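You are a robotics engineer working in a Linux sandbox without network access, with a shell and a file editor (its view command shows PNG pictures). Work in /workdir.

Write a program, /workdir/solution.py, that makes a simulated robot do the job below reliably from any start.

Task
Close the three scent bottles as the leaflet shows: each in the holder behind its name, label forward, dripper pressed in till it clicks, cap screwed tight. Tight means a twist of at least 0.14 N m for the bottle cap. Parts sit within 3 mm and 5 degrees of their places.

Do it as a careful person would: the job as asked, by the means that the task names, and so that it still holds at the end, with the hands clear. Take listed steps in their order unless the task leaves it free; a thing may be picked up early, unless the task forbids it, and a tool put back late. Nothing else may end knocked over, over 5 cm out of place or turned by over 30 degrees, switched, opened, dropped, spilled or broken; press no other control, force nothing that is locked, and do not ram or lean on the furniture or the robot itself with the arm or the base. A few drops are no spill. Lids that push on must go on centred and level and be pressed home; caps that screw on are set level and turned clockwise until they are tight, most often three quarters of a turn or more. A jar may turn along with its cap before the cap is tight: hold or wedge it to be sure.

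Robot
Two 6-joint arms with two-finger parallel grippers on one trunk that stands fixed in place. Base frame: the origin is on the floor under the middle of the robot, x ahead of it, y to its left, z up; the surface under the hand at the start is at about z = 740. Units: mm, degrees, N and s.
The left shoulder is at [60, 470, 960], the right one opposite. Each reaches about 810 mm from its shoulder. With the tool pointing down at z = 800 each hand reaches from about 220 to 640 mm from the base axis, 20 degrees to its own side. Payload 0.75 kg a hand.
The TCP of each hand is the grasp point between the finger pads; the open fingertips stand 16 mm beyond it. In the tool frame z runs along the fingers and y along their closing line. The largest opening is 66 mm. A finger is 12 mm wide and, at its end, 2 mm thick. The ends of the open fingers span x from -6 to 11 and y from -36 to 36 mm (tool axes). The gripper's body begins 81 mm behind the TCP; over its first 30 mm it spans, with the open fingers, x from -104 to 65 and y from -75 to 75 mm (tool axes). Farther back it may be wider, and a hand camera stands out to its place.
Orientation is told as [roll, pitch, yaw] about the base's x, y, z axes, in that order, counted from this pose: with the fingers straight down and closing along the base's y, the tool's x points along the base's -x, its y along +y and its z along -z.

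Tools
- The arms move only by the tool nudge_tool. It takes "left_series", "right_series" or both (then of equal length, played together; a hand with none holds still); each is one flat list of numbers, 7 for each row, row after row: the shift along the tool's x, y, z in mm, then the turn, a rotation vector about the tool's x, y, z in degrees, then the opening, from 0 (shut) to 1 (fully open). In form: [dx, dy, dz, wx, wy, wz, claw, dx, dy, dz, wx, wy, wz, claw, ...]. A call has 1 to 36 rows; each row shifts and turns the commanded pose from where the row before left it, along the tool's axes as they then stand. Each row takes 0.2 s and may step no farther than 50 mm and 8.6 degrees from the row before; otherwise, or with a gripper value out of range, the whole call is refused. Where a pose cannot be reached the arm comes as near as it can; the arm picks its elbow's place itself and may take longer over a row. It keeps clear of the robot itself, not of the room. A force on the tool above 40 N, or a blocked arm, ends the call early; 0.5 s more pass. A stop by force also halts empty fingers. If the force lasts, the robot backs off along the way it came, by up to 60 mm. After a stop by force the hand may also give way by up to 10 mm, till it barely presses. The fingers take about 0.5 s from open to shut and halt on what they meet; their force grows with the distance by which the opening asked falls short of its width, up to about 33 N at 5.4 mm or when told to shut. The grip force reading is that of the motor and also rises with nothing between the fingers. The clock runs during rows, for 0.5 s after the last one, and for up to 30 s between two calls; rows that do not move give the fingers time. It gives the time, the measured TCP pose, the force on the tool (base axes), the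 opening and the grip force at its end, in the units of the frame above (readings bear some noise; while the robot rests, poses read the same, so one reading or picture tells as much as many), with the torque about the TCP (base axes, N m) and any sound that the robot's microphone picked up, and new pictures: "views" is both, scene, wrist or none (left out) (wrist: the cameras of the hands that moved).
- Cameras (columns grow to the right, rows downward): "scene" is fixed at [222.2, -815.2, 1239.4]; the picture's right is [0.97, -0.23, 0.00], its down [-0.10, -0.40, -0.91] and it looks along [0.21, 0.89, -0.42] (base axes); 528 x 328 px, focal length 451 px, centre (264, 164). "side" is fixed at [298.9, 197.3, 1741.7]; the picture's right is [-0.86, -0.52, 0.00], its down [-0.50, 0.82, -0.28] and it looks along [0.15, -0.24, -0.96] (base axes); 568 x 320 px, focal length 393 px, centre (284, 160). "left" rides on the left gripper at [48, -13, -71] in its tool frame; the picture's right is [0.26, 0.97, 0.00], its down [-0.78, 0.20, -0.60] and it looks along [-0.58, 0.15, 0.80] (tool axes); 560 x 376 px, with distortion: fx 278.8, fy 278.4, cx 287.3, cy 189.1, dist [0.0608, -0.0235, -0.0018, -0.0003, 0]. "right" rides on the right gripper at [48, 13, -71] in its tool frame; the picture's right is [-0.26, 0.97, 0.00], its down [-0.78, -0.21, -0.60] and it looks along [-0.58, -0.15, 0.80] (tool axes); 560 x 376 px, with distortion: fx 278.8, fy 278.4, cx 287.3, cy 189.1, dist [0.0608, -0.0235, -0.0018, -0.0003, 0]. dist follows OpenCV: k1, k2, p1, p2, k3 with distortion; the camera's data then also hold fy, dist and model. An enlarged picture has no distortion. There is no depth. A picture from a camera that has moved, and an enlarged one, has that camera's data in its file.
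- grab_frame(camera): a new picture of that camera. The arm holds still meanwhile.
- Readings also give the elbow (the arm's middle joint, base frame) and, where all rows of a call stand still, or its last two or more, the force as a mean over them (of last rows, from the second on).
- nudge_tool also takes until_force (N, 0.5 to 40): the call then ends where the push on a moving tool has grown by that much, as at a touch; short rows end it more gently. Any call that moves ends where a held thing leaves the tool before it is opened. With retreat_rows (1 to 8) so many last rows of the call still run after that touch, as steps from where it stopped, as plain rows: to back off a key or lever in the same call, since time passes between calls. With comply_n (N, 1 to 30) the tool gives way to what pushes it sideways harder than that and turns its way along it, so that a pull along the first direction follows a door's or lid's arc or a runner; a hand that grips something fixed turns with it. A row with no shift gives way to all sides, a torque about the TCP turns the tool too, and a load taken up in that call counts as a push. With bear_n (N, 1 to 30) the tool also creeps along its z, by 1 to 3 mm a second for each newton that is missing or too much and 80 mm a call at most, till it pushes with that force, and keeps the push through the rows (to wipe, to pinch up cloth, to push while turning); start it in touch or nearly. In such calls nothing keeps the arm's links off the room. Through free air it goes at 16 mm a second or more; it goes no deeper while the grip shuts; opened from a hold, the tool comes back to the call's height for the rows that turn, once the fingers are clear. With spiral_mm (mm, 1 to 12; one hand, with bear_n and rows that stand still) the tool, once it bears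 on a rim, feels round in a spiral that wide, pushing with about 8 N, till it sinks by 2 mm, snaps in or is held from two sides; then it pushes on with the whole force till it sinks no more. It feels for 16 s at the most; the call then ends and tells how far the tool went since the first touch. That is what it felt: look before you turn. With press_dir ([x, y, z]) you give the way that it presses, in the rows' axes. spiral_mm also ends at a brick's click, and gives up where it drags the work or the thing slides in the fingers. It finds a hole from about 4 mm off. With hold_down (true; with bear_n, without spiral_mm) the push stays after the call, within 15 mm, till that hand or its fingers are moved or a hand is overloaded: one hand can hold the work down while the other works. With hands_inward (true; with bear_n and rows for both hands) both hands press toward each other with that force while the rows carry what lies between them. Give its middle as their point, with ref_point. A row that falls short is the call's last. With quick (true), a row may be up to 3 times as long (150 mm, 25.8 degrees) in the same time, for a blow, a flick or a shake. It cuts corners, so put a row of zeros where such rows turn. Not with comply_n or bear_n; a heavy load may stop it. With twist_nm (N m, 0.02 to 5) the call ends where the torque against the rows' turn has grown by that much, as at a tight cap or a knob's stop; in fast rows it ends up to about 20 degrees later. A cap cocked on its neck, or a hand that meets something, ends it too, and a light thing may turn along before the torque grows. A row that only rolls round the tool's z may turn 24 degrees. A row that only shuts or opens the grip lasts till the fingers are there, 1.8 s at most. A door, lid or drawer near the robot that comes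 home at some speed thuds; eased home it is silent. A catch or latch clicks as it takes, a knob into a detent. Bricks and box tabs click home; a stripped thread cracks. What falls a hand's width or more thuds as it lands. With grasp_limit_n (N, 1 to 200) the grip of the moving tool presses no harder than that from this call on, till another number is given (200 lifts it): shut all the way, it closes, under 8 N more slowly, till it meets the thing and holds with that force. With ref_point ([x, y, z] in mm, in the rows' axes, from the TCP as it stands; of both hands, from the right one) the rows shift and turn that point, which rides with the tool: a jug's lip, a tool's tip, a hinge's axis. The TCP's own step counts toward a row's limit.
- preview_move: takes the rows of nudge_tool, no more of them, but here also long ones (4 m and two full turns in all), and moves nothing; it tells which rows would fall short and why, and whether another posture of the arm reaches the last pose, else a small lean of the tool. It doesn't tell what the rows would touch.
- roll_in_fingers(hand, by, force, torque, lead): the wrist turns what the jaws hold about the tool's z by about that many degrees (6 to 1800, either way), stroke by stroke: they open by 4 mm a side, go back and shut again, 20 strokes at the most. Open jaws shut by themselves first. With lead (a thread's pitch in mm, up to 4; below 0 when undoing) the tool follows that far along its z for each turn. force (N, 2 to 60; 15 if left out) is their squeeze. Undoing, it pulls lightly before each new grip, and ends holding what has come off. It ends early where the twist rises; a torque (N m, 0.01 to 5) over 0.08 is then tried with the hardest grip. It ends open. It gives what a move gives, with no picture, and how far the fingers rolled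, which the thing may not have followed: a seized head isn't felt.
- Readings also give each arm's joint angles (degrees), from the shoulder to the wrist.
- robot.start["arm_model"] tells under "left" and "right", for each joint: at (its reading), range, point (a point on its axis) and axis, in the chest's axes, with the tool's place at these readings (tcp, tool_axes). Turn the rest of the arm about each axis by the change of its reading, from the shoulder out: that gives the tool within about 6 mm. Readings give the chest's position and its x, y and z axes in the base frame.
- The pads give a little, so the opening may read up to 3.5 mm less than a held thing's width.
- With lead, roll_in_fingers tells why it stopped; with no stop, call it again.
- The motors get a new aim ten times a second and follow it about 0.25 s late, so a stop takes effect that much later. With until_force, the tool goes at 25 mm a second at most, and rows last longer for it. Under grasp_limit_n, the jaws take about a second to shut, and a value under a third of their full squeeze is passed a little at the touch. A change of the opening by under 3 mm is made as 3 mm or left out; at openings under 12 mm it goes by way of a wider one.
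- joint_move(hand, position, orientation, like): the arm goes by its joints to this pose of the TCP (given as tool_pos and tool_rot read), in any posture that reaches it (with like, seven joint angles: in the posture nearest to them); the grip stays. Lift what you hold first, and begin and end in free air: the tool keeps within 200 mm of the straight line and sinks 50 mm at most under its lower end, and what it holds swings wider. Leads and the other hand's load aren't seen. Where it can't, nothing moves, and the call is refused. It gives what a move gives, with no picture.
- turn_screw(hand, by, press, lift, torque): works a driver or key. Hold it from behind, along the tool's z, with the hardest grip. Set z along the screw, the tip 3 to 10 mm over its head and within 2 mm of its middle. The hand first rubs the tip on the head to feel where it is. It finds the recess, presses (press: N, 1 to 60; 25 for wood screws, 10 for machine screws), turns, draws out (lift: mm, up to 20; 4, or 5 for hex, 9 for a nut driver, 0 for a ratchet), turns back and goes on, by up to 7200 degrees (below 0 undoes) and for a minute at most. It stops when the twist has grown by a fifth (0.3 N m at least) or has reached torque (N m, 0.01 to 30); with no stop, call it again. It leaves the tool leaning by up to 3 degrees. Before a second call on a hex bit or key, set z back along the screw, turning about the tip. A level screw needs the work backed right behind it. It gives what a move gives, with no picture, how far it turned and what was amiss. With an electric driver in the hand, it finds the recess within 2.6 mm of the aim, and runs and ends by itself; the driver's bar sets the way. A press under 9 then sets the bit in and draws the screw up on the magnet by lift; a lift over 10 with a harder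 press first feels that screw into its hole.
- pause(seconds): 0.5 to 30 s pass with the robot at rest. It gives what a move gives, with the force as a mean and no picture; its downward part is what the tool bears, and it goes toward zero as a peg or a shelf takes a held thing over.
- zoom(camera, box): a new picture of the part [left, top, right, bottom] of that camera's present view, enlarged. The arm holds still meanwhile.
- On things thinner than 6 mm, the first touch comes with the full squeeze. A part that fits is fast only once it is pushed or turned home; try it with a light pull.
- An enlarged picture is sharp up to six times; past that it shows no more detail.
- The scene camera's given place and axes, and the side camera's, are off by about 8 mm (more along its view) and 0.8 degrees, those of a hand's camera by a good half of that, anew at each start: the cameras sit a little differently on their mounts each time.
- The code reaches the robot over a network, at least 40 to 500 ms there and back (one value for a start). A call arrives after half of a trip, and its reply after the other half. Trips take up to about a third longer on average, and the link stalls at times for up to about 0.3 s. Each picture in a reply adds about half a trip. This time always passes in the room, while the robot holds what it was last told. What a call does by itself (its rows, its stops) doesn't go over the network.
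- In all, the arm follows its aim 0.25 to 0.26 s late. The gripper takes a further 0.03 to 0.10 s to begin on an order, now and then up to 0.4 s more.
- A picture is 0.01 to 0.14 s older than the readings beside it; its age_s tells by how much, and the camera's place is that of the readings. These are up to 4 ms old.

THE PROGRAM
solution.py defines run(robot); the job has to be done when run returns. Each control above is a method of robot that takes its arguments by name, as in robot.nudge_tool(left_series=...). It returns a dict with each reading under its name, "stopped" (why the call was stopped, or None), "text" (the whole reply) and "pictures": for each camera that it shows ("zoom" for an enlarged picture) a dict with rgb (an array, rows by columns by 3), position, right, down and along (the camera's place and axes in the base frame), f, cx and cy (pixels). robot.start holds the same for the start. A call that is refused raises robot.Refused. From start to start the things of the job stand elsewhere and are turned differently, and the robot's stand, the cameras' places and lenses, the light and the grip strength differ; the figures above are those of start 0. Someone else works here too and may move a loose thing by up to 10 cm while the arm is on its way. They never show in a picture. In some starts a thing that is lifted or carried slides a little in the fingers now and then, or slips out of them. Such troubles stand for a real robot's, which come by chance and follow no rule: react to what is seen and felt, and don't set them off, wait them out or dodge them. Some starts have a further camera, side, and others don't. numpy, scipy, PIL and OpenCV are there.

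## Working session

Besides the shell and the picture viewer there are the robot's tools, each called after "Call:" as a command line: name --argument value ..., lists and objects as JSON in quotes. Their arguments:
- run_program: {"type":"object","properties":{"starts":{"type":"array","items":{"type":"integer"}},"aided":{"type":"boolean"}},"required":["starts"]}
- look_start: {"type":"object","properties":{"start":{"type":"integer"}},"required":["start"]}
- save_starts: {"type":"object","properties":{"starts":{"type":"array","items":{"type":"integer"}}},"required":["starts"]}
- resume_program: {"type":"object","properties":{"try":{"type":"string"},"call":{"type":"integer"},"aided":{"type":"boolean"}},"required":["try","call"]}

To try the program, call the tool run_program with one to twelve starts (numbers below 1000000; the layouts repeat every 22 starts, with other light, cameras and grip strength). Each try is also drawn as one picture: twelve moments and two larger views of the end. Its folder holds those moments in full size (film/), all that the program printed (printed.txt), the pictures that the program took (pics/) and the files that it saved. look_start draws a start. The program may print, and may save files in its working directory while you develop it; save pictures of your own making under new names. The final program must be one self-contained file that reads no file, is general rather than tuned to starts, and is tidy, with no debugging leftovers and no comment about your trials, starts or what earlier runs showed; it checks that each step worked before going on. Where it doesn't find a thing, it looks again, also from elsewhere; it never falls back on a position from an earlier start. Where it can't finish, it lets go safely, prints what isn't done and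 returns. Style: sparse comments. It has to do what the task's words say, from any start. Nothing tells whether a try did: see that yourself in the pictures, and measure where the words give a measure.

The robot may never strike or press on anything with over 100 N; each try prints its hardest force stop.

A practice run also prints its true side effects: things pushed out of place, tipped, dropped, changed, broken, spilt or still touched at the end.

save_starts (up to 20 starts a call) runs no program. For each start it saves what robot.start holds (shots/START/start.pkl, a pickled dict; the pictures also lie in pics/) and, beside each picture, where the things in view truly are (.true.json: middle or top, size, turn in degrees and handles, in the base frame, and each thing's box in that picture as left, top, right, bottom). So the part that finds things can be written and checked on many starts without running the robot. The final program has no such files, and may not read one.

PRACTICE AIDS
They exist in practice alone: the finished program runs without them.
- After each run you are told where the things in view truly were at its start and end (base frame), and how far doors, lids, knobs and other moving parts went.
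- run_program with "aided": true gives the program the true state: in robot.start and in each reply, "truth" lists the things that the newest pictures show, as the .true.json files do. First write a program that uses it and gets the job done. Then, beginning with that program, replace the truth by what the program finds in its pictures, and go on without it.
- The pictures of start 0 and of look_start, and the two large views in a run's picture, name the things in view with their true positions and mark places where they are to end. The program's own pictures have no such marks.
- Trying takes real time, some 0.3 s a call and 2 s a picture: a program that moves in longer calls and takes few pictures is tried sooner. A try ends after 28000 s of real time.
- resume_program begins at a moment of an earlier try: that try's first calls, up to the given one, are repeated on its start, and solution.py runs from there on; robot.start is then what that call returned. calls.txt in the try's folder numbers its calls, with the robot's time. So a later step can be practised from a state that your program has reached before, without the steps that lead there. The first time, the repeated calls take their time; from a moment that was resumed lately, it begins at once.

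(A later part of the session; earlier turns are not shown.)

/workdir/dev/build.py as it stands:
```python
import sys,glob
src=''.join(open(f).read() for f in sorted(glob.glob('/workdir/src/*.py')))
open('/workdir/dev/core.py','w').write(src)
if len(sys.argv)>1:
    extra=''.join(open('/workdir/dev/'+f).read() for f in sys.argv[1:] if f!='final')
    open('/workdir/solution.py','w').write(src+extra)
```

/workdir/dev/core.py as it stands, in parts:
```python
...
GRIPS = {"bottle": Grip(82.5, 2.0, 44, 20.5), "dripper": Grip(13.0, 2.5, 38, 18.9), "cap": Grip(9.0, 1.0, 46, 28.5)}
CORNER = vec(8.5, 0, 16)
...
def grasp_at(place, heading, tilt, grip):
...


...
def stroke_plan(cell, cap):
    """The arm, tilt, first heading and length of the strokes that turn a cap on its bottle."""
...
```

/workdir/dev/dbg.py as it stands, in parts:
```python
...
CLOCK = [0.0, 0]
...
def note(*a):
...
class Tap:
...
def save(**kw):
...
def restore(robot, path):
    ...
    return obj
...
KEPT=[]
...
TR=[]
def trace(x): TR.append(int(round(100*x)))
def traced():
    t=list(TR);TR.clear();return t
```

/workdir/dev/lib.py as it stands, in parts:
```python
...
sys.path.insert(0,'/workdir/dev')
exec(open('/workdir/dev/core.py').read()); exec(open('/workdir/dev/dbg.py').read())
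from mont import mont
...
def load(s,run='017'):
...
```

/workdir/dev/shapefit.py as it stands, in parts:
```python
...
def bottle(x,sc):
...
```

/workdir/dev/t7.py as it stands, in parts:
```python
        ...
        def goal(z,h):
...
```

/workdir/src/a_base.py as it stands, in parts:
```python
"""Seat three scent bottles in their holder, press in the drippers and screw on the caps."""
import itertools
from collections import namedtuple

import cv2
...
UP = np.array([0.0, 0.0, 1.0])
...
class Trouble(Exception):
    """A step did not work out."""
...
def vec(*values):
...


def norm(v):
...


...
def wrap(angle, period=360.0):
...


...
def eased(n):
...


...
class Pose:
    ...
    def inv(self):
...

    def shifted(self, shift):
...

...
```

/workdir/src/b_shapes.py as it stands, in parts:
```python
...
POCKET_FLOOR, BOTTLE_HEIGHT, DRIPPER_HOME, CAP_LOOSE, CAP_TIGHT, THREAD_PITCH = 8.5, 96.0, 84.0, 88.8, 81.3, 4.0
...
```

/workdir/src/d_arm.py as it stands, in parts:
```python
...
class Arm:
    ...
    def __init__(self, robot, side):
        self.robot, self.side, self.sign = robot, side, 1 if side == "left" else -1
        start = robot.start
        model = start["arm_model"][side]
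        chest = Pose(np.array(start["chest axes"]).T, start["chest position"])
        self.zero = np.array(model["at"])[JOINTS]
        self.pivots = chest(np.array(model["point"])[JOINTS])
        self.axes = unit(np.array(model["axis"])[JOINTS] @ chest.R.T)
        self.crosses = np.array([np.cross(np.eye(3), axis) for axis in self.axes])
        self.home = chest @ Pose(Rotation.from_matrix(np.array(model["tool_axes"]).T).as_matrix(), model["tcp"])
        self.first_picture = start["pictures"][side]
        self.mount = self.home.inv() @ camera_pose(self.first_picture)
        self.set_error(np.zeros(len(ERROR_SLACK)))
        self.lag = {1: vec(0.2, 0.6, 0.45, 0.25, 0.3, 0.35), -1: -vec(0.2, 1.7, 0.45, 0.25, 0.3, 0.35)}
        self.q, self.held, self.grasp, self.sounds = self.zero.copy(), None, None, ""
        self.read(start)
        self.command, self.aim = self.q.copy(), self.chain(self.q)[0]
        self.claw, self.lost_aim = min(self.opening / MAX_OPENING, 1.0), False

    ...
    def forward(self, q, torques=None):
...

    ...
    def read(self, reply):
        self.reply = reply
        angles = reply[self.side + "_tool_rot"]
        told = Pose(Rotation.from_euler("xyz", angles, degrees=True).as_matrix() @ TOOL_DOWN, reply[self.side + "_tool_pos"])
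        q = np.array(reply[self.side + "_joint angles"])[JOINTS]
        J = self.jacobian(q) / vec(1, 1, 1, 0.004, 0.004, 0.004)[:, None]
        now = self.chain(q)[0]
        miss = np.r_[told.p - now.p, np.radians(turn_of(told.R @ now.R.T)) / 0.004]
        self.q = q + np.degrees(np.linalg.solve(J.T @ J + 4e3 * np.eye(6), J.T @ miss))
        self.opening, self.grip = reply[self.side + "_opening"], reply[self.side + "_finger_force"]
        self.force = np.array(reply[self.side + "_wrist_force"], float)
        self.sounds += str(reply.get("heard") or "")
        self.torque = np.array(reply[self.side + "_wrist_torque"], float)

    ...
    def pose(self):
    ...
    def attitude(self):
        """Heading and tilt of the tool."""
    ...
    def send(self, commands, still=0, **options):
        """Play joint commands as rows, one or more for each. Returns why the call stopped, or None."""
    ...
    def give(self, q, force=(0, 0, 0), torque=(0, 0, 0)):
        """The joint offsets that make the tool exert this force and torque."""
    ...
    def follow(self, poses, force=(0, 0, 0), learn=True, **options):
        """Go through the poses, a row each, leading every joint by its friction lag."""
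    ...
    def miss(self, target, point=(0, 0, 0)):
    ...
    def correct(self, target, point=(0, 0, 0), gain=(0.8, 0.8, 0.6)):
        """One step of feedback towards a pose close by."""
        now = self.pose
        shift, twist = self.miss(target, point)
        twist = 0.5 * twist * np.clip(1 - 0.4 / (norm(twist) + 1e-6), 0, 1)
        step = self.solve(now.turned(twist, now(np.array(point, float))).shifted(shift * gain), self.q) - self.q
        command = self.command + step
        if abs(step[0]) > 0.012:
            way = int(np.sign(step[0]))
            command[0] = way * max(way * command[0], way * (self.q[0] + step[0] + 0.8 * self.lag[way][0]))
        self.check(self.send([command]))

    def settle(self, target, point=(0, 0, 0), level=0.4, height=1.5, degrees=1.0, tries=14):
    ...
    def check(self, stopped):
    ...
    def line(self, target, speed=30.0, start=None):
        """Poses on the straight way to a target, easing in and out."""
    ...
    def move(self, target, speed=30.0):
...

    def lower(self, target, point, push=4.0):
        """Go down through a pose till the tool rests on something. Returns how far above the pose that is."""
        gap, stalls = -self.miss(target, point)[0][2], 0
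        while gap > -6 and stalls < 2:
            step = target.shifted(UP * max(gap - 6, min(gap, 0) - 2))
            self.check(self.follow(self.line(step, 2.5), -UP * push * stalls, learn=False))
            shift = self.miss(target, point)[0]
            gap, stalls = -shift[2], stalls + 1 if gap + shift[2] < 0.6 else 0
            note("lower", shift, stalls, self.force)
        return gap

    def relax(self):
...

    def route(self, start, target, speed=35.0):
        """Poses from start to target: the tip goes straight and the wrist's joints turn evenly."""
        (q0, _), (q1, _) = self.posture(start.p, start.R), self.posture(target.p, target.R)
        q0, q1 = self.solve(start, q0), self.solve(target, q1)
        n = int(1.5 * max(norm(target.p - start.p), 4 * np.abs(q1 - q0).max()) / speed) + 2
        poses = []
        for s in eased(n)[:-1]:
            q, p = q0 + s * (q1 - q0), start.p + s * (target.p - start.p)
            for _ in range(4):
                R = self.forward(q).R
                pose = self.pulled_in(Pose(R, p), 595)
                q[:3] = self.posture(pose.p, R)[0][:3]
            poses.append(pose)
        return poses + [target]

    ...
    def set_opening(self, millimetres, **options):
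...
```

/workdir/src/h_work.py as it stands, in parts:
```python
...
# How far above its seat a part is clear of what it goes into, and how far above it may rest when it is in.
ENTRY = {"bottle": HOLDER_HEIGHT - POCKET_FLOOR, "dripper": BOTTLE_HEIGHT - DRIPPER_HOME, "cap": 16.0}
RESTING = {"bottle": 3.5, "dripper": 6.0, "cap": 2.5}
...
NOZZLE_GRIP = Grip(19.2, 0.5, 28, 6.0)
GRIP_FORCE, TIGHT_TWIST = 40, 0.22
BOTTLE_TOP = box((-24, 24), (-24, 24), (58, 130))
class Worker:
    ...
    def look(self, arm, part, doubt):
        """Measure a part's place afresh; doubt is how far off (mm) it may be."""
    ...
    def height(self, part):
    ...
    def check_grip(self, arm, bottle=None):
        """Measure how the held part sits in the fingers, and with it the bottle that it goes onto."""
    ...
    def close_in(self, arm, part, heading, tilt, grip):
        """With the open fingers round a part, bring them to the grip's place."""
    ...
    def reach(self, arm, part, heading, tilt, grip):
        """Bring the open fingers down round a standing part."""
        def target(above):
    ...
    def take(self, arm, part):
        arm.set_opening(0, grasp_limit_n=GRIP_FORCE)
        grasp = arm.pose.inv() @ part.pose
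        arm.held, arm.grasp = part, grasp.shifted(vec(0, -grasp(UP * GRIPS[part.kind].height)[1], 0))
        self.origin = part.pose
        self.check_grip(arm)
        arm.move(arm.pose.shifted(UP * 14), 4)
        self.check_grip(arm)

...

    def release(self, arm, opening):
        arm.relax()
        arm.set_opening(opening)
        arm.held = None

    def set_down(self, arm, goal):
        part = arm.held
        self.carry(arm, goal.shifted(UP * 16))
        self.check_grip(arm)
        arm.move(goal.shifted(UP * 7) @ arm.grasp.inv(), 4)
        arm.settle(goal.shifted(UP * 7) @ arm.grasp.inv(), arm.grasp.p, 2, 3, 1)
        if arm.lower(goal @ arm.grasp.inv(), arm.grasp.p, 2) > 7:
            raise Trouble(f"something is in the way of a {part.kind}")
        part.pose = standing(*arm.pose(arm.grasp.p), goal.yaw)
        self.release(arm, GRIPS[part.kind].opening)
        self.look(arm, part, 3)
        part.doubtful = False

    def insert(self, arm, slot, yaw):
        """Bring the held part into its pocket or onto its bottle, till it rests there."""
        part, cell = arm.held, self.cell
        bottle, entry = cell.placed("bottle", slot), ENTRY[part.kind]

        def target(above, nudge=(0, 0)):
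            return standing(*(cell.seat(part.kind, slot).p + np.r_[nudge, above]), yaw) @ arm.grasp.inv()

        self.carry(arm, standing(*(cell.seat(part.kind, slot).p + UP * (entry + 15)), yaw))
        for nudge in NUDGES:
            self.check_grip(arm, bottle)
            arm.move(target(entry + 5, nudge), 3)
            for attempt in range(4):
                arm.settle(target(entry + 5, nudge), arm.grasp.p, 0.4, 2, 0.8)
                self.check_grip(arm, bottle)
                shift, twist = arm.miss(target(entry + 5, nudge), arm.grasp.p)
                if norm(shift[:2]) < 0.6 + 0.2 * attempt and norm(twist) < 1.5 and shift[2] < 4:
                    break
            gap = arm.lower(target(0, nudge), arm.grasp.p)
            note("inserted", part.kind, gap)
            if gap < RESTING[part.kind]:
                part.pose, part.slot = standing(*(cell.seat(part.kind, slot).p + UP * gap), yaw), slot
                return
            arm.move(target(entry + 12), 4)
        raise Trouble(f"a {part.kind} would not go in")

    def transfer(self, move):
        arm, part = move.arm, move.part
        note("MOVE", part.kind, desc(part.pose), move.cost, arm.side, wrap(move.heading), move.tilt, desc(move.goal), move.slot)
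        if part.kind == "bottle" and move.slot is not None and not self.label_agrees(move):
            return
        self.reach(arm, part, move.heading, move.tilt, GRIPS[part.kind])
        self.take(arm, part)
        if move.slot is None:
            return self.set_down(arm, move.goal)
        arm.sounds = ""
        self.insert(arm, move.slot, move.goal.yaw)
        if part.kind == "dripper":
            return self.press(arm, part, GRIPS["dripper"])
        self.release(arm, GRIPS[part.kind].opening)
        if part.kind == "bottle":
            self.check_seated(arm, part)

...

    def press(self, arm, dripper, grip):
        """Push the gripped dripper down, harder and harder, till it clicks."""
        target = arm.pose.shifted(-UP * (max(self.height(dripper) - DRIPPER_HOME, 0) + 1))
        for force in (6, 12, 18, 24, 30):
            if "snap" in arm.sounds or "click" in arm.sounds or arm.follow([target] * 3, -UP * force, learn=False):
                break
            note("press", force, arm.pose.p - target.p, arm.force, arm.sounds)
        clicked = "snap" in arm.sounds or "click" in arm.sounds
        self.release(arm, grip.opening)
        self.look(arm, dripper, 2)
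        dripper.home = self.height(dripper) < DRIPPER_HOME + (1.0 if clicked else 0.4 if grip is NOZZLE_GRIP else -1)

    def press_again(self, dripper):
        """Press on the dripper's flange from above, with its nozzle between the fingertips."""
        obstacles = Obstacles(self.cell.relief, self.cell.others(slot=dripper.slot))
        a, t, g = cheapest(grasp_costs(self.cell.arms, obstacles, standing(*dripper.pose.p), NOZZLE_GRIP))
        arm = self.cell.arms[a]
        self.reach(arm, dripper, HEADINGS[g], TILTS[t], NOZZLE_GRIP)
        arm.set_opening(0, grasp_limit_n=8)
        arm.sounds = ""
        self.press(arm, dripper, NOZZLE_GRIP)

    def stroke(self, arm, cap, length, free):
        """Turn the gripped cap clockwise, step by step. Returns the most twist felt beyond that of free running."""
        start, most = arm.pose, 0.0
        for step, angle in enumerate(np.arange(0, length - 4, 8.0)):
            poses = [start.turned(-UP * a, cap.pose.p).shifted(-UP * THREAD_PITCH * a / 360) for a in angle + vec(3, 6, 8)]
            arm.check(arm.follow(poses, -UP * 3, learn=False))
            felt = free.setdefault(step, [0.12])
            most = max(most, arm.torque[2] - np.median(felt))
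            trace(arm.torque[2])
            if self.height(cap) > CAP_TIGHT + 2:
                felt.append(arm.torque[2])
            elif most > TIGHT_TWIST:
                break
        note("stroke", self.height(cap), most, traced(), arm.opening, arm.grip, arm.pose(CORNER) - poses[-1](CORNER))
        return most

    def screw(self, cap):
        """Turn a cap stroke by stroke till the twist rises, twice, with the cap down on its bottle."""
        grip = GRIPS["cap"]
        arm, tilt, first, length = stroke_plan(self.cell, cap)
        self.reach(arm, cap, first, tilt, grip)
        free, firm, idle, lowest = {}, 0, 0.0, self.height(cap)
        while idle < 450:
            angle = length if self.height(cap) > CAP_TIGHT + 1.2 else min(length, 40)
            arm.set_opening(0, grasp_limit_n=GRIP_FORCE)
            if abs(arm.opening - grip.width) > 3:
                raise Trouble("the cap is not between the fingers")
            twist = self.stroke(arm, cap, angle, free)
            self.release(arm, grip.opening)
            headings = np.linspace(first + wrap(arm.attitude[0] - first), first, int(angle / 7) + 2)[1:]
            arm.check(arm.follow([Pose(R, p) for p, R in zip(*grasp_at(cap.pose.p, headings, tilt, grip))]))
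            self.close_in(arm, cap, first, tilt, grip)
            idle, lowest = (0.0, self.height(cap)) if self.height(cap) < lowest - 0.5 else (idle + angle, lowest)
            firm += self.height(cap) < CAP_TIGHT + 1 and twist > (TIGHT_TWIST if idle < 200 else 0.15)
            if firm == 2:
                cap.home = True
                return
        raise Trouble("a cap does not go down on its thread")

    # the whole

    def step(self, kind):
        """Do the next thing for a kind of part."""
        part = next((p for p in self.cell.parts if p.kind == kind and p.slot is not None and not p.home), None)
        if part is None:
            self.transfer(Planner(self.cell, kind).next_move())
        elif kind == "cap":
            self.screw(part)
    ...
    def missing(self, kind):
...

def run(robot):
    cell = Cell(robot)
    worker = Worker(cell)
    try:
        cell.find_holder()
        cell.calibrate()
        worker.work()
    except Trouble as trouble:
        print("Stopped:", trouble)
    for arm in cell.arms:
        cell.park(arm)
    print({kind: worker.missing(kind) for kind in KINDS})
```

View /tmp/m.png

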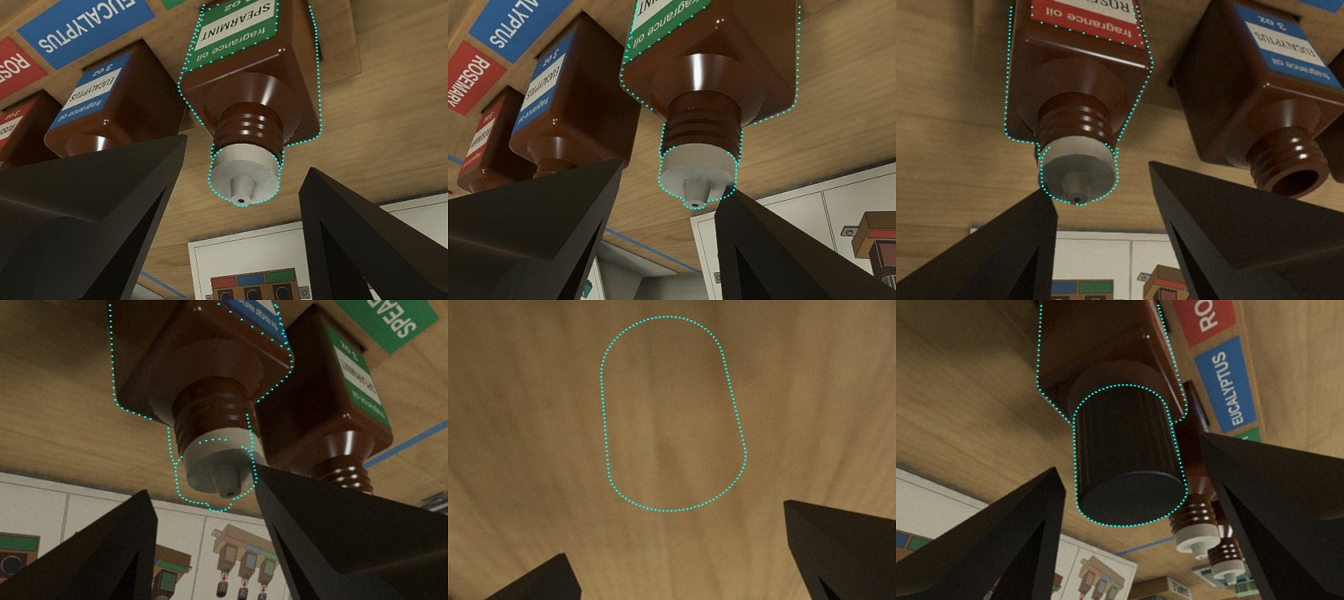

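```bash
cd /workdir && grep -E "\] (cap|dripper) \[" runs/018_start44/notes.txt | cut -c1-110 | sed 's/  */ /g'; python3 - <<'E'
import pickle
L=pickle.load(open('runs/018_start44/log.pkl','rb'))
last=None
for i,r in enumerate(L['rec']):
    for t in r[2].get('truth') or []:
        if t['name']=='bottle cap' and t['centre'][2]<770 and t['centre'][0]<490:
            if tuple(t['centre'])!=last: print(i+1,r[2].get('time_s'),t['centre'],t['yaw'],t['tilt'])
            last=tuple(t['centre']);seen=i+1
            if 1150<i<1260: print(' seen',i+1,end='')
E
python3 - <<'E'
p='/workdir/src/d_arm.py';s=open(p).read()
a=s.index('    def lower(');b=s.index('    def route(')
s=s[:a]+'''    def lower(self, target, point, entry=0.0, until=-6.0, tolerance=0.35):
        """Creep down the vertical through a pose till the tool bears on something, or is until above the pose.

        It waits just above the entry till it is in line. Returns how far above the pose it ends."""
        before, waits = np.inf, 0
        for _ in range(90):
            shift = self.miss(target, point)[0]
            gap = -shift[2]
            trace(shift, self.force[2])
            if gap < until + 0.7 or (before - gap < 0.35 and self.force[2] > 8 * self.lag[1][1] + 4.5):
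                break
            step = 3.0 if gap < entry - 3 else np.clip(gap - max(entry + 2, until), 1.3, 3)
            if -0.2 < gap - entry < 3 and norm(shift[:2]) > tolerance * (1 + waits / 8):
                step, waits = 0.5 * (gap - entry - 2), waits + 1
            before = gap
            self.correct(target.shifted(UP * (gap - step)), point, (0.8, 0.8, 1))
        note("lower", traced())
        return gap

    def bear(self, force):
        """Stay in place with the motors pushing down by this much."""
        return self.send([self.q + self.give(self.q, -UP * force)])

'''+s[b:]
s=s.replace('''        self.check(self.send([command]))
''','''        if abs(step[1]) > 0.09:
            way = int(np.sign(step[1]))
            command[1] += way * np.clip(way * (self.q[1] + self.lag[way][1] - command[1]) - 0.3, 0, 0.5)
        self.check(self.send([command]))
''')
open(p,'w').write(s)

p='/workdir/src/h_work.py';s=open(p).read()
s=s.replace("arm.move(arm.pose.shifted(UP * 14), 4)","arm.move(arm.pose.shifted(UP * 20), 6)")
s=s.replace('''    def release(self, arm, opening):
        arm.relax()
''','''    def release(self, arm, opening, push=2.0):
        arm.bear(push)
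''')
s=s.replace('''        arm.move(goal.shifted(UP * 7) @ arm.grasp.inv(), 4)
        arm.settle(goal.shifted(UP * 7) @ arm.grasp.inv(), arm.grasp.p, 2, 3, 1)
        if arm.lower(goal @ arm.grasp.inv(), arm.grasp.p, 2) > 7:''','''        if arm.lower(goal @ arm.grasp.inv(), arm.grasp.p, 2.0, -8.0, 1.5) > 7:''')
a=s.index("            self.check_grip(arm, bottle)\n            arm.move(target(entry + 5");b=s.index('            note("inserted"')
s=s[:a]+'''            self.check_grip(arm, bottle)
            arm.lower(target(0, nudge), arm.grasp.p, entry, entry + 5)
            self.check_grip(arm, bottle)
            gap = arm.lower(target(0, nudge), arm.grasp.p, entry, tolerance=0.35 if part.kind == "dripper" else 0.5)
'''+s[b:]
s=s.replace("arm.move(target(entry + 12), 4)","arm.move(target(entry + 14), 4)")
s=s.replace('"cap": 16.0}','"cap": 13.5}')
s=s.replace("(entry + 15)), yaw))","(entry + 16)), yaw))")
a=s.index("    def press(self");b=s.index("    def press_again")
s=s[:a]+'''    def press(self, arm, dripper):
        """Push the gripped dripper down, harder and harder, till it clicks."""
        q = arm.q.copy()
        for force in (10, 14, 18, 22, 26, 29, 32, 34):
            if arm.clicked or arm.send([q + arm.give(q, -UP * force)], still=1):
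                break
            note("press", force, arm.pose.p - arm.forward(q).p, arm.force, arm.clicked)
        self.release(arm, 44, 7.0)
        arm.move(arm.pose.shifted(UP * 10), 5)
        self.look(arm, dripper, 2)
        dripper.home = arm.clicked and self.height(dripper) < DRIPPER_HOME + 2

'''+s[b:]
s=s.replace('''        arm.sounds = ""
        self.press(arm, dripper, NOZZLE_GRIP)''','''        arm.clicked = False
        self.press(arm, dripper)''')
s=s.replace('arm.sounds = ""','arm.clicked = False').replace('self.press(arm, part, GRIPS["dripper"])','self.press(arm, part)')
a=s.index("    def stroke(self");b=s.index("    # the whole")
s=s[:a]+'''    def stroke(self, arm, cap, length, free):
        """Turn the gripped cap clockwise, step by step. Returns the most twist felt beyond that of free running."""
        start, angle, most, twist = arm.pose, 0.0, 0.0, 0.0
        low = self.height(cap) < CAP_TIGHT + 4
        while angle < length - 2 and most < TIGHT_TWIST:
            angles = angle + (15 if not low else 8 if twist < 0.08 else 4) * vec(0.2, 0.4, 0.6, 0.8, 1)
            poses = [start.turned(-UP * a, cap.pose.p).shifted(-UP * THREAD_PITCH * a / 360) for a in angles]
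            arm.check(arm.follow(poses, -UP * 3, learn=False))
            angle = angles[-1]
            felt = [torque for at, torque in free if abs(at - angle) <= 15]
            twist = arm.torque[2] - (np.clip(np.median(felt), 0.05, 0.2) if felt else 0.15)
            most = max(most, twist)
            trace(arm.torque[2])
            if not low:
                free.append((angle, arm.torque[2]))
        note("stroke", self.height(cap), most, traced(), arm.opening, arm.grip, arm.pose(CORNER) - poses[-1](CORNER))
        return most

    def screw(self, cap):
        """Turn a cap stroke by stroke till the twist rises, twice, with the cap down on its bottle."""
        grip = GRIPS["cap"]
        arm, tilt, first, length = stroke_plan(self.cell, cap)
        self.reach(arm, cap, first, tilt, grip)
        free, firm, idle, lowest = [], 0, 0.0, self.height(cap)
        while idle < 450:
            angle = length if self.height(cap) > CAP_TIGHT + 2 else min(length, 45)
            arm.set_opening(0, grasp_limit_n=GRIP_FORCE)
            if abs(arm.opening - grip.width) > 3:
                raise Trouble("the cap is not between the fingers")
            twist = self.stroke(arm, cap, angle, free)
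            self.release(arm, grip.opening, 0)
            turned = wrap(arm.attitude[0] - first)
            headings = first + turned * (1 - eased(int(abs(turned) / 6) + 2))
            arm.check(arm.follow([Pose(R, p) for p, R in zip(*grasp_at(cap.pose.p, headings, tilt, grip))]))
            self.close_in(arm, cap, first, tilt, grip)
            idle, lowest = (0.0, self.height(cap)) if self.height(cap) < lowest - 0.5 else (idle + angle, lowest)
            firm += self.height(cap) < CAP_TIGHT + 3 and twist > (TIGHT_TWIST if idle < 200 else 0.17)
            if firm == 2:
                cap.home = True
                return
        raise Trouble("a cap does not go down on its thread")

'''+s[b:]
s=s.replace("GRIP_FORCE, TIGHT_TWIST = 40, 0.22","GRIP_FORCE, TIGHT_TWIST = 40, 0.26")
open(p,'w').write(s)

p='/workdir/src/d_arm.py';s=open(p).read()
s=s.replace('''self.q, self.held, self.grasp, self.sounds = self.zero.copy(), None, None, ""''','''self.q, self.held, self.grasp, self.clicked = self.zero.copy(), None, None, False''')
s=s.replace('''        self.sounds += str(reply.get("heard") or "")
''','''        for sound in re.findall("snap|click|pop", str(reply.get("heard"))):
            self.clicked = sound != "pop"
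''')
open(p,'w').write(s)
p='/workdir/src/a_base.py';s=open(p).read()
s=s.replace("import itertools\n","import itertools\nimport re\n");open(p,'w').write(s)
p='/workdir/dev/dbg.py';s=open(p).read()
s=s.replace("def trace(x): TR.append(int(round(100*x)))","def trace(x,f=None): TR.append(str(int(round(100*x))) if f is None else f'{x[0]:.1f},{x[1]:.1f},{-x[2]:.1f}/{f:.0f}')")
s=s.replace("t=list(TR);TR.clear();return t","t=' '.join(TR);TR.clear();return t")
open(p,'w').write(s)
open('/workdir/dev/res.py','w').write('''def run(robot):
    robot=Tap(robot);w=restore(robot,STATE)
    for a in w.cell.arms: a.__dict__.setdefault('clicked',False)
    try: BODY(w)
    except Exception: print(traceback.format_exc()[-900:])
    print('end',CLOCK);save(kept=KEPT)
''')
E
cat > dev/r1.py <<'E'
STATE='/workdir/runs/018_start44/state305.pkl'
def BODY(w):
    for i in range(5):
        if w.missing('dripper'): w.step('dripper')
E
python3 dev/build.py dbg.py res.py r1.py; ls runs/018_start44/*.pkl | tr '\n' ' '
```

```text
[131s #107] dripper [346. -71.]0.80 [406. -28.]0.79 [ 491. -240.]0.85 [729. -27.]0.06! [728. -53.]0.07! [702. 
[131s #107] cap [ 555. -215.]0.99 [ 508. -286.]0.99 [ 389. -217.]0.98 [ 659. -317.]0.19! [ 539. -474.]0.12! [ 
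[964s #862] dripper [406. -28.]0.76 [733. -35.]0.07! [729. -61.]0.06! [703. 413.]0.24! [ 603. -350.]0.35!
[964s #862] cap [ 389. -216.]0.99 [ 509. -286.]0.99 [ 555. -215.]0.99 [ 660. -316.]0.18! [ 652. -294.]0.17! [ 
[1167s #1034] cap [ 389. -216.]0.98 [ 508. -286.]0.98 [ 555. -215.]0.94 [ 660. -316.]0.14! [ 651. -294.]0.19! 
[1496s #1285] cap [ 508. -286.]0.99 [ 319. -238.]0.98 [ 650. -294.]0.19! [ 667. -319.]0.00! [ 537. -473.]0.21!
1 4.0 [388.0, -213.0, 755.0] 76.0 0
 seen 1152 seen 1153 seen 1154 seen 1155 seen 1156 seen 1157 seen 1158 seen 1159 seen 1160 seen 1161 seen 1162 seen 1163 seen 1164 seen 1165 seen 1166 seen 1167 seen 1168 seen 1169 seen 1170 seen 1171 seen 1172 seen 1173 seen 1174 seen 1175 seen 1176 seen 1177 seen 1178 seen 1179 seen 1180 seen 1181 seen 1182 seen 1183 seen 1184 seen 1185 seen 1186 seen 1187 seen 1188 seen 1189 seen 1190 seen 1191 seen 1192 seen 1193 seen 1194 seen 1195 seen 1196 seen 1197 seen 1198 seen 1199 seen 1200 seen 1201 seen 1202 seen 1203 seen 1204 seen 1205 seen 1206 seen 1207 seen 1208 seen 1209 seen 1210 seen 1211 seen 1212 seen 1213 seen 1214 seen 1215 seen 1216 seen 1217 seen 1218 seen 1219 seen 1220 seen 1221 seen 1222 seen 1223 seen 1224 seen 1225 seen 1226 seen 1227 seen 1228 seen 1229 seen 1230 seen 1231 seen 1232 seen 1233 seen 1234 seen 1235 seen 1236 seen 1237 seen 1238 seen 1239 seen 1240 seen 1241 seen 1242 seen 1243 seen 1244 seen 1245 seen 1246 seen 1247 seen 1248 seen 1249 seen 1250 seen 1251 seen 1252 seen 12531254 1450.2 [318.0, -235.0, 755.0] 79.0 0
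 seen 1254 seen 1255 seen 1256 seen 1257 seen 1258 seen 1259 seen 1260runs/018_start44/log.pkl runs/018_start44/state1007.pkl runs/018_start44/state1051.pkl runs/018_start44/state1083.pkl runs/018_start44/state1252.pkl runs/018_start44/state1258.pkl runs/018_start44/state1339.pkl runs/018_start44/state1515.pkl runs/018_start44/state156.pkl runs/018_start44/state1568.pkl runs/018_start44/state217.pkl runs/018_start44/state261.pkl runs/018_start44/state305.pkl runs/018_start44/state497.pkl runs/018_start44/state533.pkl runs/018_start44/state635.pkl runs/018_start44/state665.pkl runs/018_start44/state699.pkl runs/018_start44/state733.pkl runs/018_start44/state769.pkl runs/018_start44/state799.pkl runs/018_start44/state82.pkl runs/018_start44/state834.pkl runs/018_start44/state888.pkl runs/018_start44/state949.pkl runs/018_start44/state980.pkl 
```

Call:
resume_program --try "018_start44" --call 305 --aided true

```text
start 44: the program ran to its end; ended at 602 s after 204 calls; force stops 1, the hardest at 40 N; side effects: none; picture: runs/019_start44/film.png
truly, at the start (base frame, mm): spearmint scent bottle middle [539.0, 193.0, 788.0], turned -77.0 degrees; eucalyptus scent bottle middle [631.0, 71.0, 788.0], turned -12.0 degrees; rosemary scent bottle middle [351.0, 125.0, 788.0], turned -63.0 degrees; dripper middle [405.0, -26.0, 752.0], turned -77.0 degrees; bottle cap middle [388.0, -213.0, 755.0], turned 76.0 degrees; dripper middle [344.0, -68.0, 752.0], turned 115.0 degrees; bottle cap middle [554.0, -212.0, 755.0], turned 72.0 degrees; dripper middle [489.0, -237.0, 752.0], turned 102.0 degrees; bottle cap middle [507.0, -283.0, 755.0], turned 104.0 degrees; foot cup middle [448.0, -410.0, 752.0], turned -86.0 degrees; square tube middle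 [618.0, -330.0, 790.0], turned -87.0 degrees; pattern screen middle [543.0, -395.0, 750.0], turned -96.0 degrees; notched rail middle [423.0, 355.0, 750.0], turned -90.0 degrees; notched rail middle [475.0, 355.0, 750.0], turned -90.0 degrees
truly, at the end (base frame, mm): spearmint scent bottle middle [538.0, 42.0, 796.0], turned -90.0 degrees; eucalyptus scent bottle middle [538.0, -29.0, 796.0], turned -90.0 degrees; rosemary scent bottle middle [538.0, -102.0, 796.0], turned -90.0 degrees; dripper middle [538.0, -29.0, 844.0], turned -100.0 degrees; bottle cap middle [388.0, -213.0, 755.0], turned 76.0 degrees; dripper middle [538.0, 42.0, 844.0], turned 96.0 degrees; bottle cap middle [554.0, -212.0, 755.0], turned 72.0 degrees; dripper middle [538.0, -102.0, 844.0], turned 157.0 degrees; bottle cap middle [507.0, -283.0, 755.0], turned 104.0 degrees; notched rail middle [423.0, 355.0, 750.0], turned -90.0 degrees; light slat middle [448.0, 478.0, 749.0], turned 0.0 degrees; light slat middle [448.0, 526.0, 749.0], turned 0.0 degrees; notched rail middle [475.0, 355.0, 750.0], turned -90.0 degrees; scent bottle leaflet middle [819.0, 77.0, 873.0], turned -85.0 degrees; dark slat middle [448.0, 574.0, 749.0], turned 0.0 degrees; square tube middle [618.0, -330.0, 790.0], turned -87.0 degrees
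end [601.5, 509]
```

```bash
cd /workdir && wc -l src/* dev/* && ls runs && cat runs/019_start44/notes.txt | cut -c1-220 | head -150
```

```text
     100 src/a_base.py
     146 src/b_shapes.py
     203 src/c_view.py
     323 src/d_arm.py
     122 src/e_calib.py
     155 src/e_find.py
     120 src/f_cell.py
     152 src/g_plan.py
     315 src/h_work.py
      21 dev/an6.py
      15 dev/an7.py
      29 dev/base0.py
       6 dev/build.py
       9 dev/cal1.py
      13 dev/cal2.py
      13 dev/col0.py
    1636 dev/core.py
      17 dev/cover.py
      75 dev/dbg.py
      26 dev/det0.py
      22 dev/det1.py
      19 dev/fing0.py
      36 dev/fing1.py
      10 dev/fing2.py
      33 dev/fit0.py
      33 dev/fit1.py
       7 dev/full.py
      18 dev/hand0.py
      16 dev/hand1.py
      30 dev/hold0.py
      26 dev/kin0.py
      19 dev/lib.py
    7980 dev/m.png
   11200 dev/m2.png
      11 dev/mont.py
      24 dev/plan0.py
   36125 dev/pnp.pkl
      76 dev/pnp0.py
       4 dev/r1.py
       6 dev/res.py
      41 dev/shapefit.py
      19 dev/t1.py
      40 dev/t2.py
      20 dev/t3.py
      23 dev/t4.py
      39 dev/t5.py
      40 dev/t6.py
      29 dev/t7.py
      15 dev/t8.py
      17 dev/t9.py
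      29 dev/vis0.py
      37 dev/x1.py
   59540 total
002_start0
003_start0
004_start0
005_start0
006_start0
007_start0
008_start0
009_start0
010_start0
011_start0
012_start0
013_start0
014_start0
015_start0
016_start0
017_start22
017_start23
017_start24
017_start25
017_start26
017_start27
017_start28
017_start29
017_start30
017_start31
017_start32
017_start33
018_start44
018_start45
019_start44
[376s #305] MOVE dripper [345.67 -70.71 738.44] yaw 0.00 lean [0. 0.] 0.28 left -25.0 30.0 [539.89  39.16 831.97] yaw -15.00 lean [0. 0.] 0
[391s #311] look dripper [345.84 -70.81 737.86] yaw 0.00 lean [0. 0.] moved [ 0.18 -0.1  -0.57] 0.97 82
[395s #314] look dripper [346.19 -70.58 737.63] yaw 0.00 lean [0. 0.] moved [ 0.34  0.23 -0.23] 0.89 85
[401s #322] settled 8 [-0.89 -0.49  0.6 ] [-0.02  0.15  0.19]
[402s #324] look dripper [346.26 -70.85 737.55] yaw 0.00 lean [0. 0.] moved [ 0.07 -0.27 -0.08] 0.91 87
[407s #329] settled 5 [ 0.75  0.45 -0.36] [ 0.09 -0.    0.58]
[409s #332] grip dripper [347.02 -70.92 738.12] yaw 0.00 lean [-1.    0.26] slid [ 0.7  -0.01  0.48] 0.93 56 19.1 28.6
[412s #335] grip dripper [346.78 -68.96 754.53] yaw 0.12 lean [-1.11 -0.61] slid [ 0.1  -0.   -0.04] 0.83 56 19.1 28.5
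[422s #339] grip dripper [538.06  33.89 860.24] yaw -15.08 lean [-0.13  0.41] slid [ 0.09 -0.06 -0.09] 0.96 51 19.1 27.9 [539.07  39.09 747.96] 1.0
[427s #345] lower 1.0,5.2,28.3/-0 -1.0,1.9,26.5/2 0.6,-0.5,19.5/0 0.1,-0.3,19.3/0 -0.6,1.2,19.3/3 -0.2,1.1,18.0/4 0.4,0.5,15.9/3
[428s #347] grip dripper [537.85  39.13 846.96] yaw -15.32 lean [0.1  0.11] slid [-0.29  0.21  0.18] 0.95 52 19.1 28.2 [538.84  39.4  748.29] 0.89
[444s #366] lower 1.0,0.3,14.7/4 1.2,0.4,14.3/2 1.0,0.3,14.2/2 1.0,0.2,14.1/1 0.6,-0.2,13.8/0 0.5,-0.2,13.9/1 0.1,0.1,11.6/-1 0.0,0.2,11.7/1 -0.1,0.1,11.3/2 -0.1,0.2,11.2/2 -0.5,0.3,11.1/3 -1.2,1.0,11.0/4 0.1,-0.2,7.8/3 
[444s #366] inserted dripper 1.54
[445s #367] press 10 [-1.79  1.33 -0.32] [ 0.2  1.1 12. ] False
[446s #368] press 14 [-4.04  1.94 -0.79] [ 1.8 -0.2 14.5] False
[447s #369] TEXT nudge_tool ['heard: snap']
[447s #369] press 18 [-5.43  2.68 -1.74] [ 0.   1.7 17.5] True
[452s #374] gauge dripper 84.05 [538.87  39.2  832.6 ] yaw -15.00 lean [-0.31  0.03] [ 0.04 -0.1   0.26] 0.93 37 0.81
[452s #374] MOVE dripper [ 490.71 -240.09  740.44] yaw 0.00 lean [0. 0.] 0.32 right -35.0 25.0 [ 539.06 -105.38  832.4 ] yaw 55.00 lean [0. 0.] 2
[466s #380] look dripper [ 490.19 -240.58  740.35] yaw 0.00 lean [0. 0.] moved [-0.52 -0.48 -0.09] 0.99 71
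[470s #384] look dripper [ 490.01 -240.83  740.31] yaw 0.00 lean [0. 0.] moved [-0.18 -0.25 -0.05] 0.94 73
[473s #387] settled 3 [-0.03  0.38  0.28] [-0.31  0.03 -0.05]
[475s #390] grip dripper [ 490.19 -241.38  740.57] yaw 0.10 lean [-1.28  0.79] slid [ 0.44 -0.32  0.37] 1.0 45 18.9 27.7
[478s #393] grip dripper [ 487.84 -240.34  758.24] yaw 0.31 lean [-0.79  0.66] slid [ 0.1  -0.07 -0.06] 0.99 45 18.9 27.6
[487s #396] grip dripper [ 536.1  -104.18  857.93] yaw 55.36 lean [1.12 0.42] slid [ 0.01  0.02 -0.21] 0.75 45 18.9 27.8 [ 539.41 -105.    747.54] 0.94
[491s #401] lower 3.3,-0.8,26.4/-0 0.7,-1.5,24.8/2 -1.6,-1.1,24.4/3 -0.1,0.1,19.8/2 -0.9,-0.8,19.1/4 0.6,-0.4,15.3/4
[492s #403] grip dripper [ 538.36 -104.72  846.38] yaw 55.28 lean [0.53 0.21] slid [-0.15 -0.04  0.05] 0.94 44 18.9 27.9 [ 539.99 -105.23  747.17] 0.87
[504s #417] lower 1.6,-0.5,15.2/4 1.5,-0.1,13.1/2 1.1,0.2,12.9/1 0.1,-0.4,13.0/4 0.0,-0.1,12.8/3 -1.1,-0.4,13.1/5 0.1,0.4,9.5/2 1.2,0.1,7.5/0 1.7,0.1,6.3/1 1.6,0.3,3.1/1 -0.8,-0.3,3.3/5 -3.3,-2.0,4.3/7 -3.6,-1.5,3.6/11 -
[504s #417] inserted dripper 2.65
[504s #418] TEXT nudge_tool ['heard: snap']
[504s #418] press 10 [-2.98 -1.   -0.94] [-5.2 -5.2  8.2] True
[509s #423] gauge dripper 85.21 [ 539.27 -104.95  832.13] yaw 55.00 lean [-0.19  0.07] [-0.71  0.24 -0.25] 0.79 41 0.87
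[509s #423] MOVE dripper [406.19 -28.33 738.95] yaw 0.00 lean [0. 0.] 0.53 right 100.0 35.0 [538.77 -33.44 832.56] yaw -35.00 lean [0. 0.] 1
[520s #428] look dripper [406.73 -29.33 738.38] yaw 0.00 lean [0. 0.] moved [ 0.54 -1.   -0.57] 0.86 82
[523s #431] look dripper [406.38 -29.16 738.5 ] yaw 0.00 lean [0. 0.] moved [-0.35  0.17  0.12] 0.9 86
[531s #441] settled 10 [1.19 0.53 0.69] [ 0.44 -0.09  0.03]
[534s #444] grip dripper [405.51 -28.56 739.77] yaw 0.09 lean [-0.19 -0.15] slid [0.06 0.44 0.76] 0.84 58 19.3 27.7
[537s #447] grip dripper [405.65 -30.64 756.82] yaw 0.01 lean [-0.24  0.4 ] slid [ 0.02  0.39 -0.12] 0.88 58 19.3 27.8
[545s #450] grip dripper [539.85 -32.94 857.94] yaw -35.06 lean [-0.    0.06] slid [ 0.06  0.19 -0.21] 0.85 51 19.3 27.9 [538.73 -33.01 748.17] 1.0
[548s #454] lower -1.1,-0.1,25.8/-1 -1.6,-0.2,26.0/4 0.1,0.3,20.3/1 0.6,-0.7,19.4/2 1.2,-0.2,15.8/2
[549s #456] grip dripper [537.3  -33.43 848.03] yaw -35.05 lean [0.37 0.6 ] slid [-0.31 -0.58  0.34] 0.9 52 19.3 27.8 [538.56 -33.12 748.2 ] 0.96
[558s #467] lower 1.3,0.3,15.8/1 1.4,0.8,13.0/3 -0.2,0.1,11.9/2 -0.5,0.2,11.8/3 -0.7,-0.5,9.3/4 0.0,0.1,6.7/4 0.1,0.3,4.7/3 -0.0,0.3,2.0/2 -0.0,0.2,2.0/5 -0.5,-0.7,1.8/7 -1.6,-1.4,2.2/8 -2.2,-1.8,1.9/11
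[558s #467] inserted dripper 1.95
[559s #468] press 10 [-1.6  -1.57 -0.69] [-7.1 -2.1 13.6] False
[560s #469] press 14 [-1.58 -3.01 -0.92] [-5.7 -1.5 16.7] False
[561s #470] press 18 [-2.05 -5.9  -2.17] [-2.1  2.9 20.4] False
[562s #471] press 22 [-2.52 -6.61 -3.09] [ 4.7  9.1 26.5] False
[563s #472] press 26 [-2.83 -7.32 -4.04] [13.5 15.3 29.9] False
[564s #473] press 29 [-3.27 -8.67 -4.86] [ 7.  11.  30.6] False
[565s #474] TEXT nudge_tool ['stopped in row 2 (right hand): the force on the tool passed its limit at 40 N (the readings are from after the stop); the commanded pose is now the measured one']
[570s #479] gauge dripper 85.42 [538.72 -33.21 833.94] yaw -35.00 lean [-0.18 -0.14] [ 0.08 -0.07  0.32] 0.95 36 0.87
[577s #485] gauge dripper 85.24 [538.7  -32.87 833.74] yaw -35.00 lean [-0.34 -0.09] [-0.03  0.37 -0.02] 0.91 44 0.94
[582s #489] gauge dripper 85.25 [538.61 -33.07 833.75] yaw -35.00 lean [-0.36 -0.11] [-0.09 -0.23 -0.  ] 0.97 32 0.88
[590s #499] settled 10 [0.26 0.59 0.17] [ 0.55 -0.4   0.06]
[591s #501] gauge dripper 85.24 [538.6  -32.94 833.78] yaw -35.00 lean [-0.41 -0.07] [-0.03  0.16  0.05] 0.9 45 0.94
[596s #503] press 10 [-1.22 -3.27 -2.93] [10.1  9.3 15.9] False
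[597s #504] TEXT nudge_tool ['heard: snap']
[597s #504] press 14 [-2.45 -4.28 -3.44] [ 4.8  6.  18.6] True
[602s #509] gauge dripper 84.14 [538.11 -32.93 832.6 ] yaw -35.00 lean [-0.4  -0.13] [-0.33 -0.17 -0.09] 0.86 39 0.91
```

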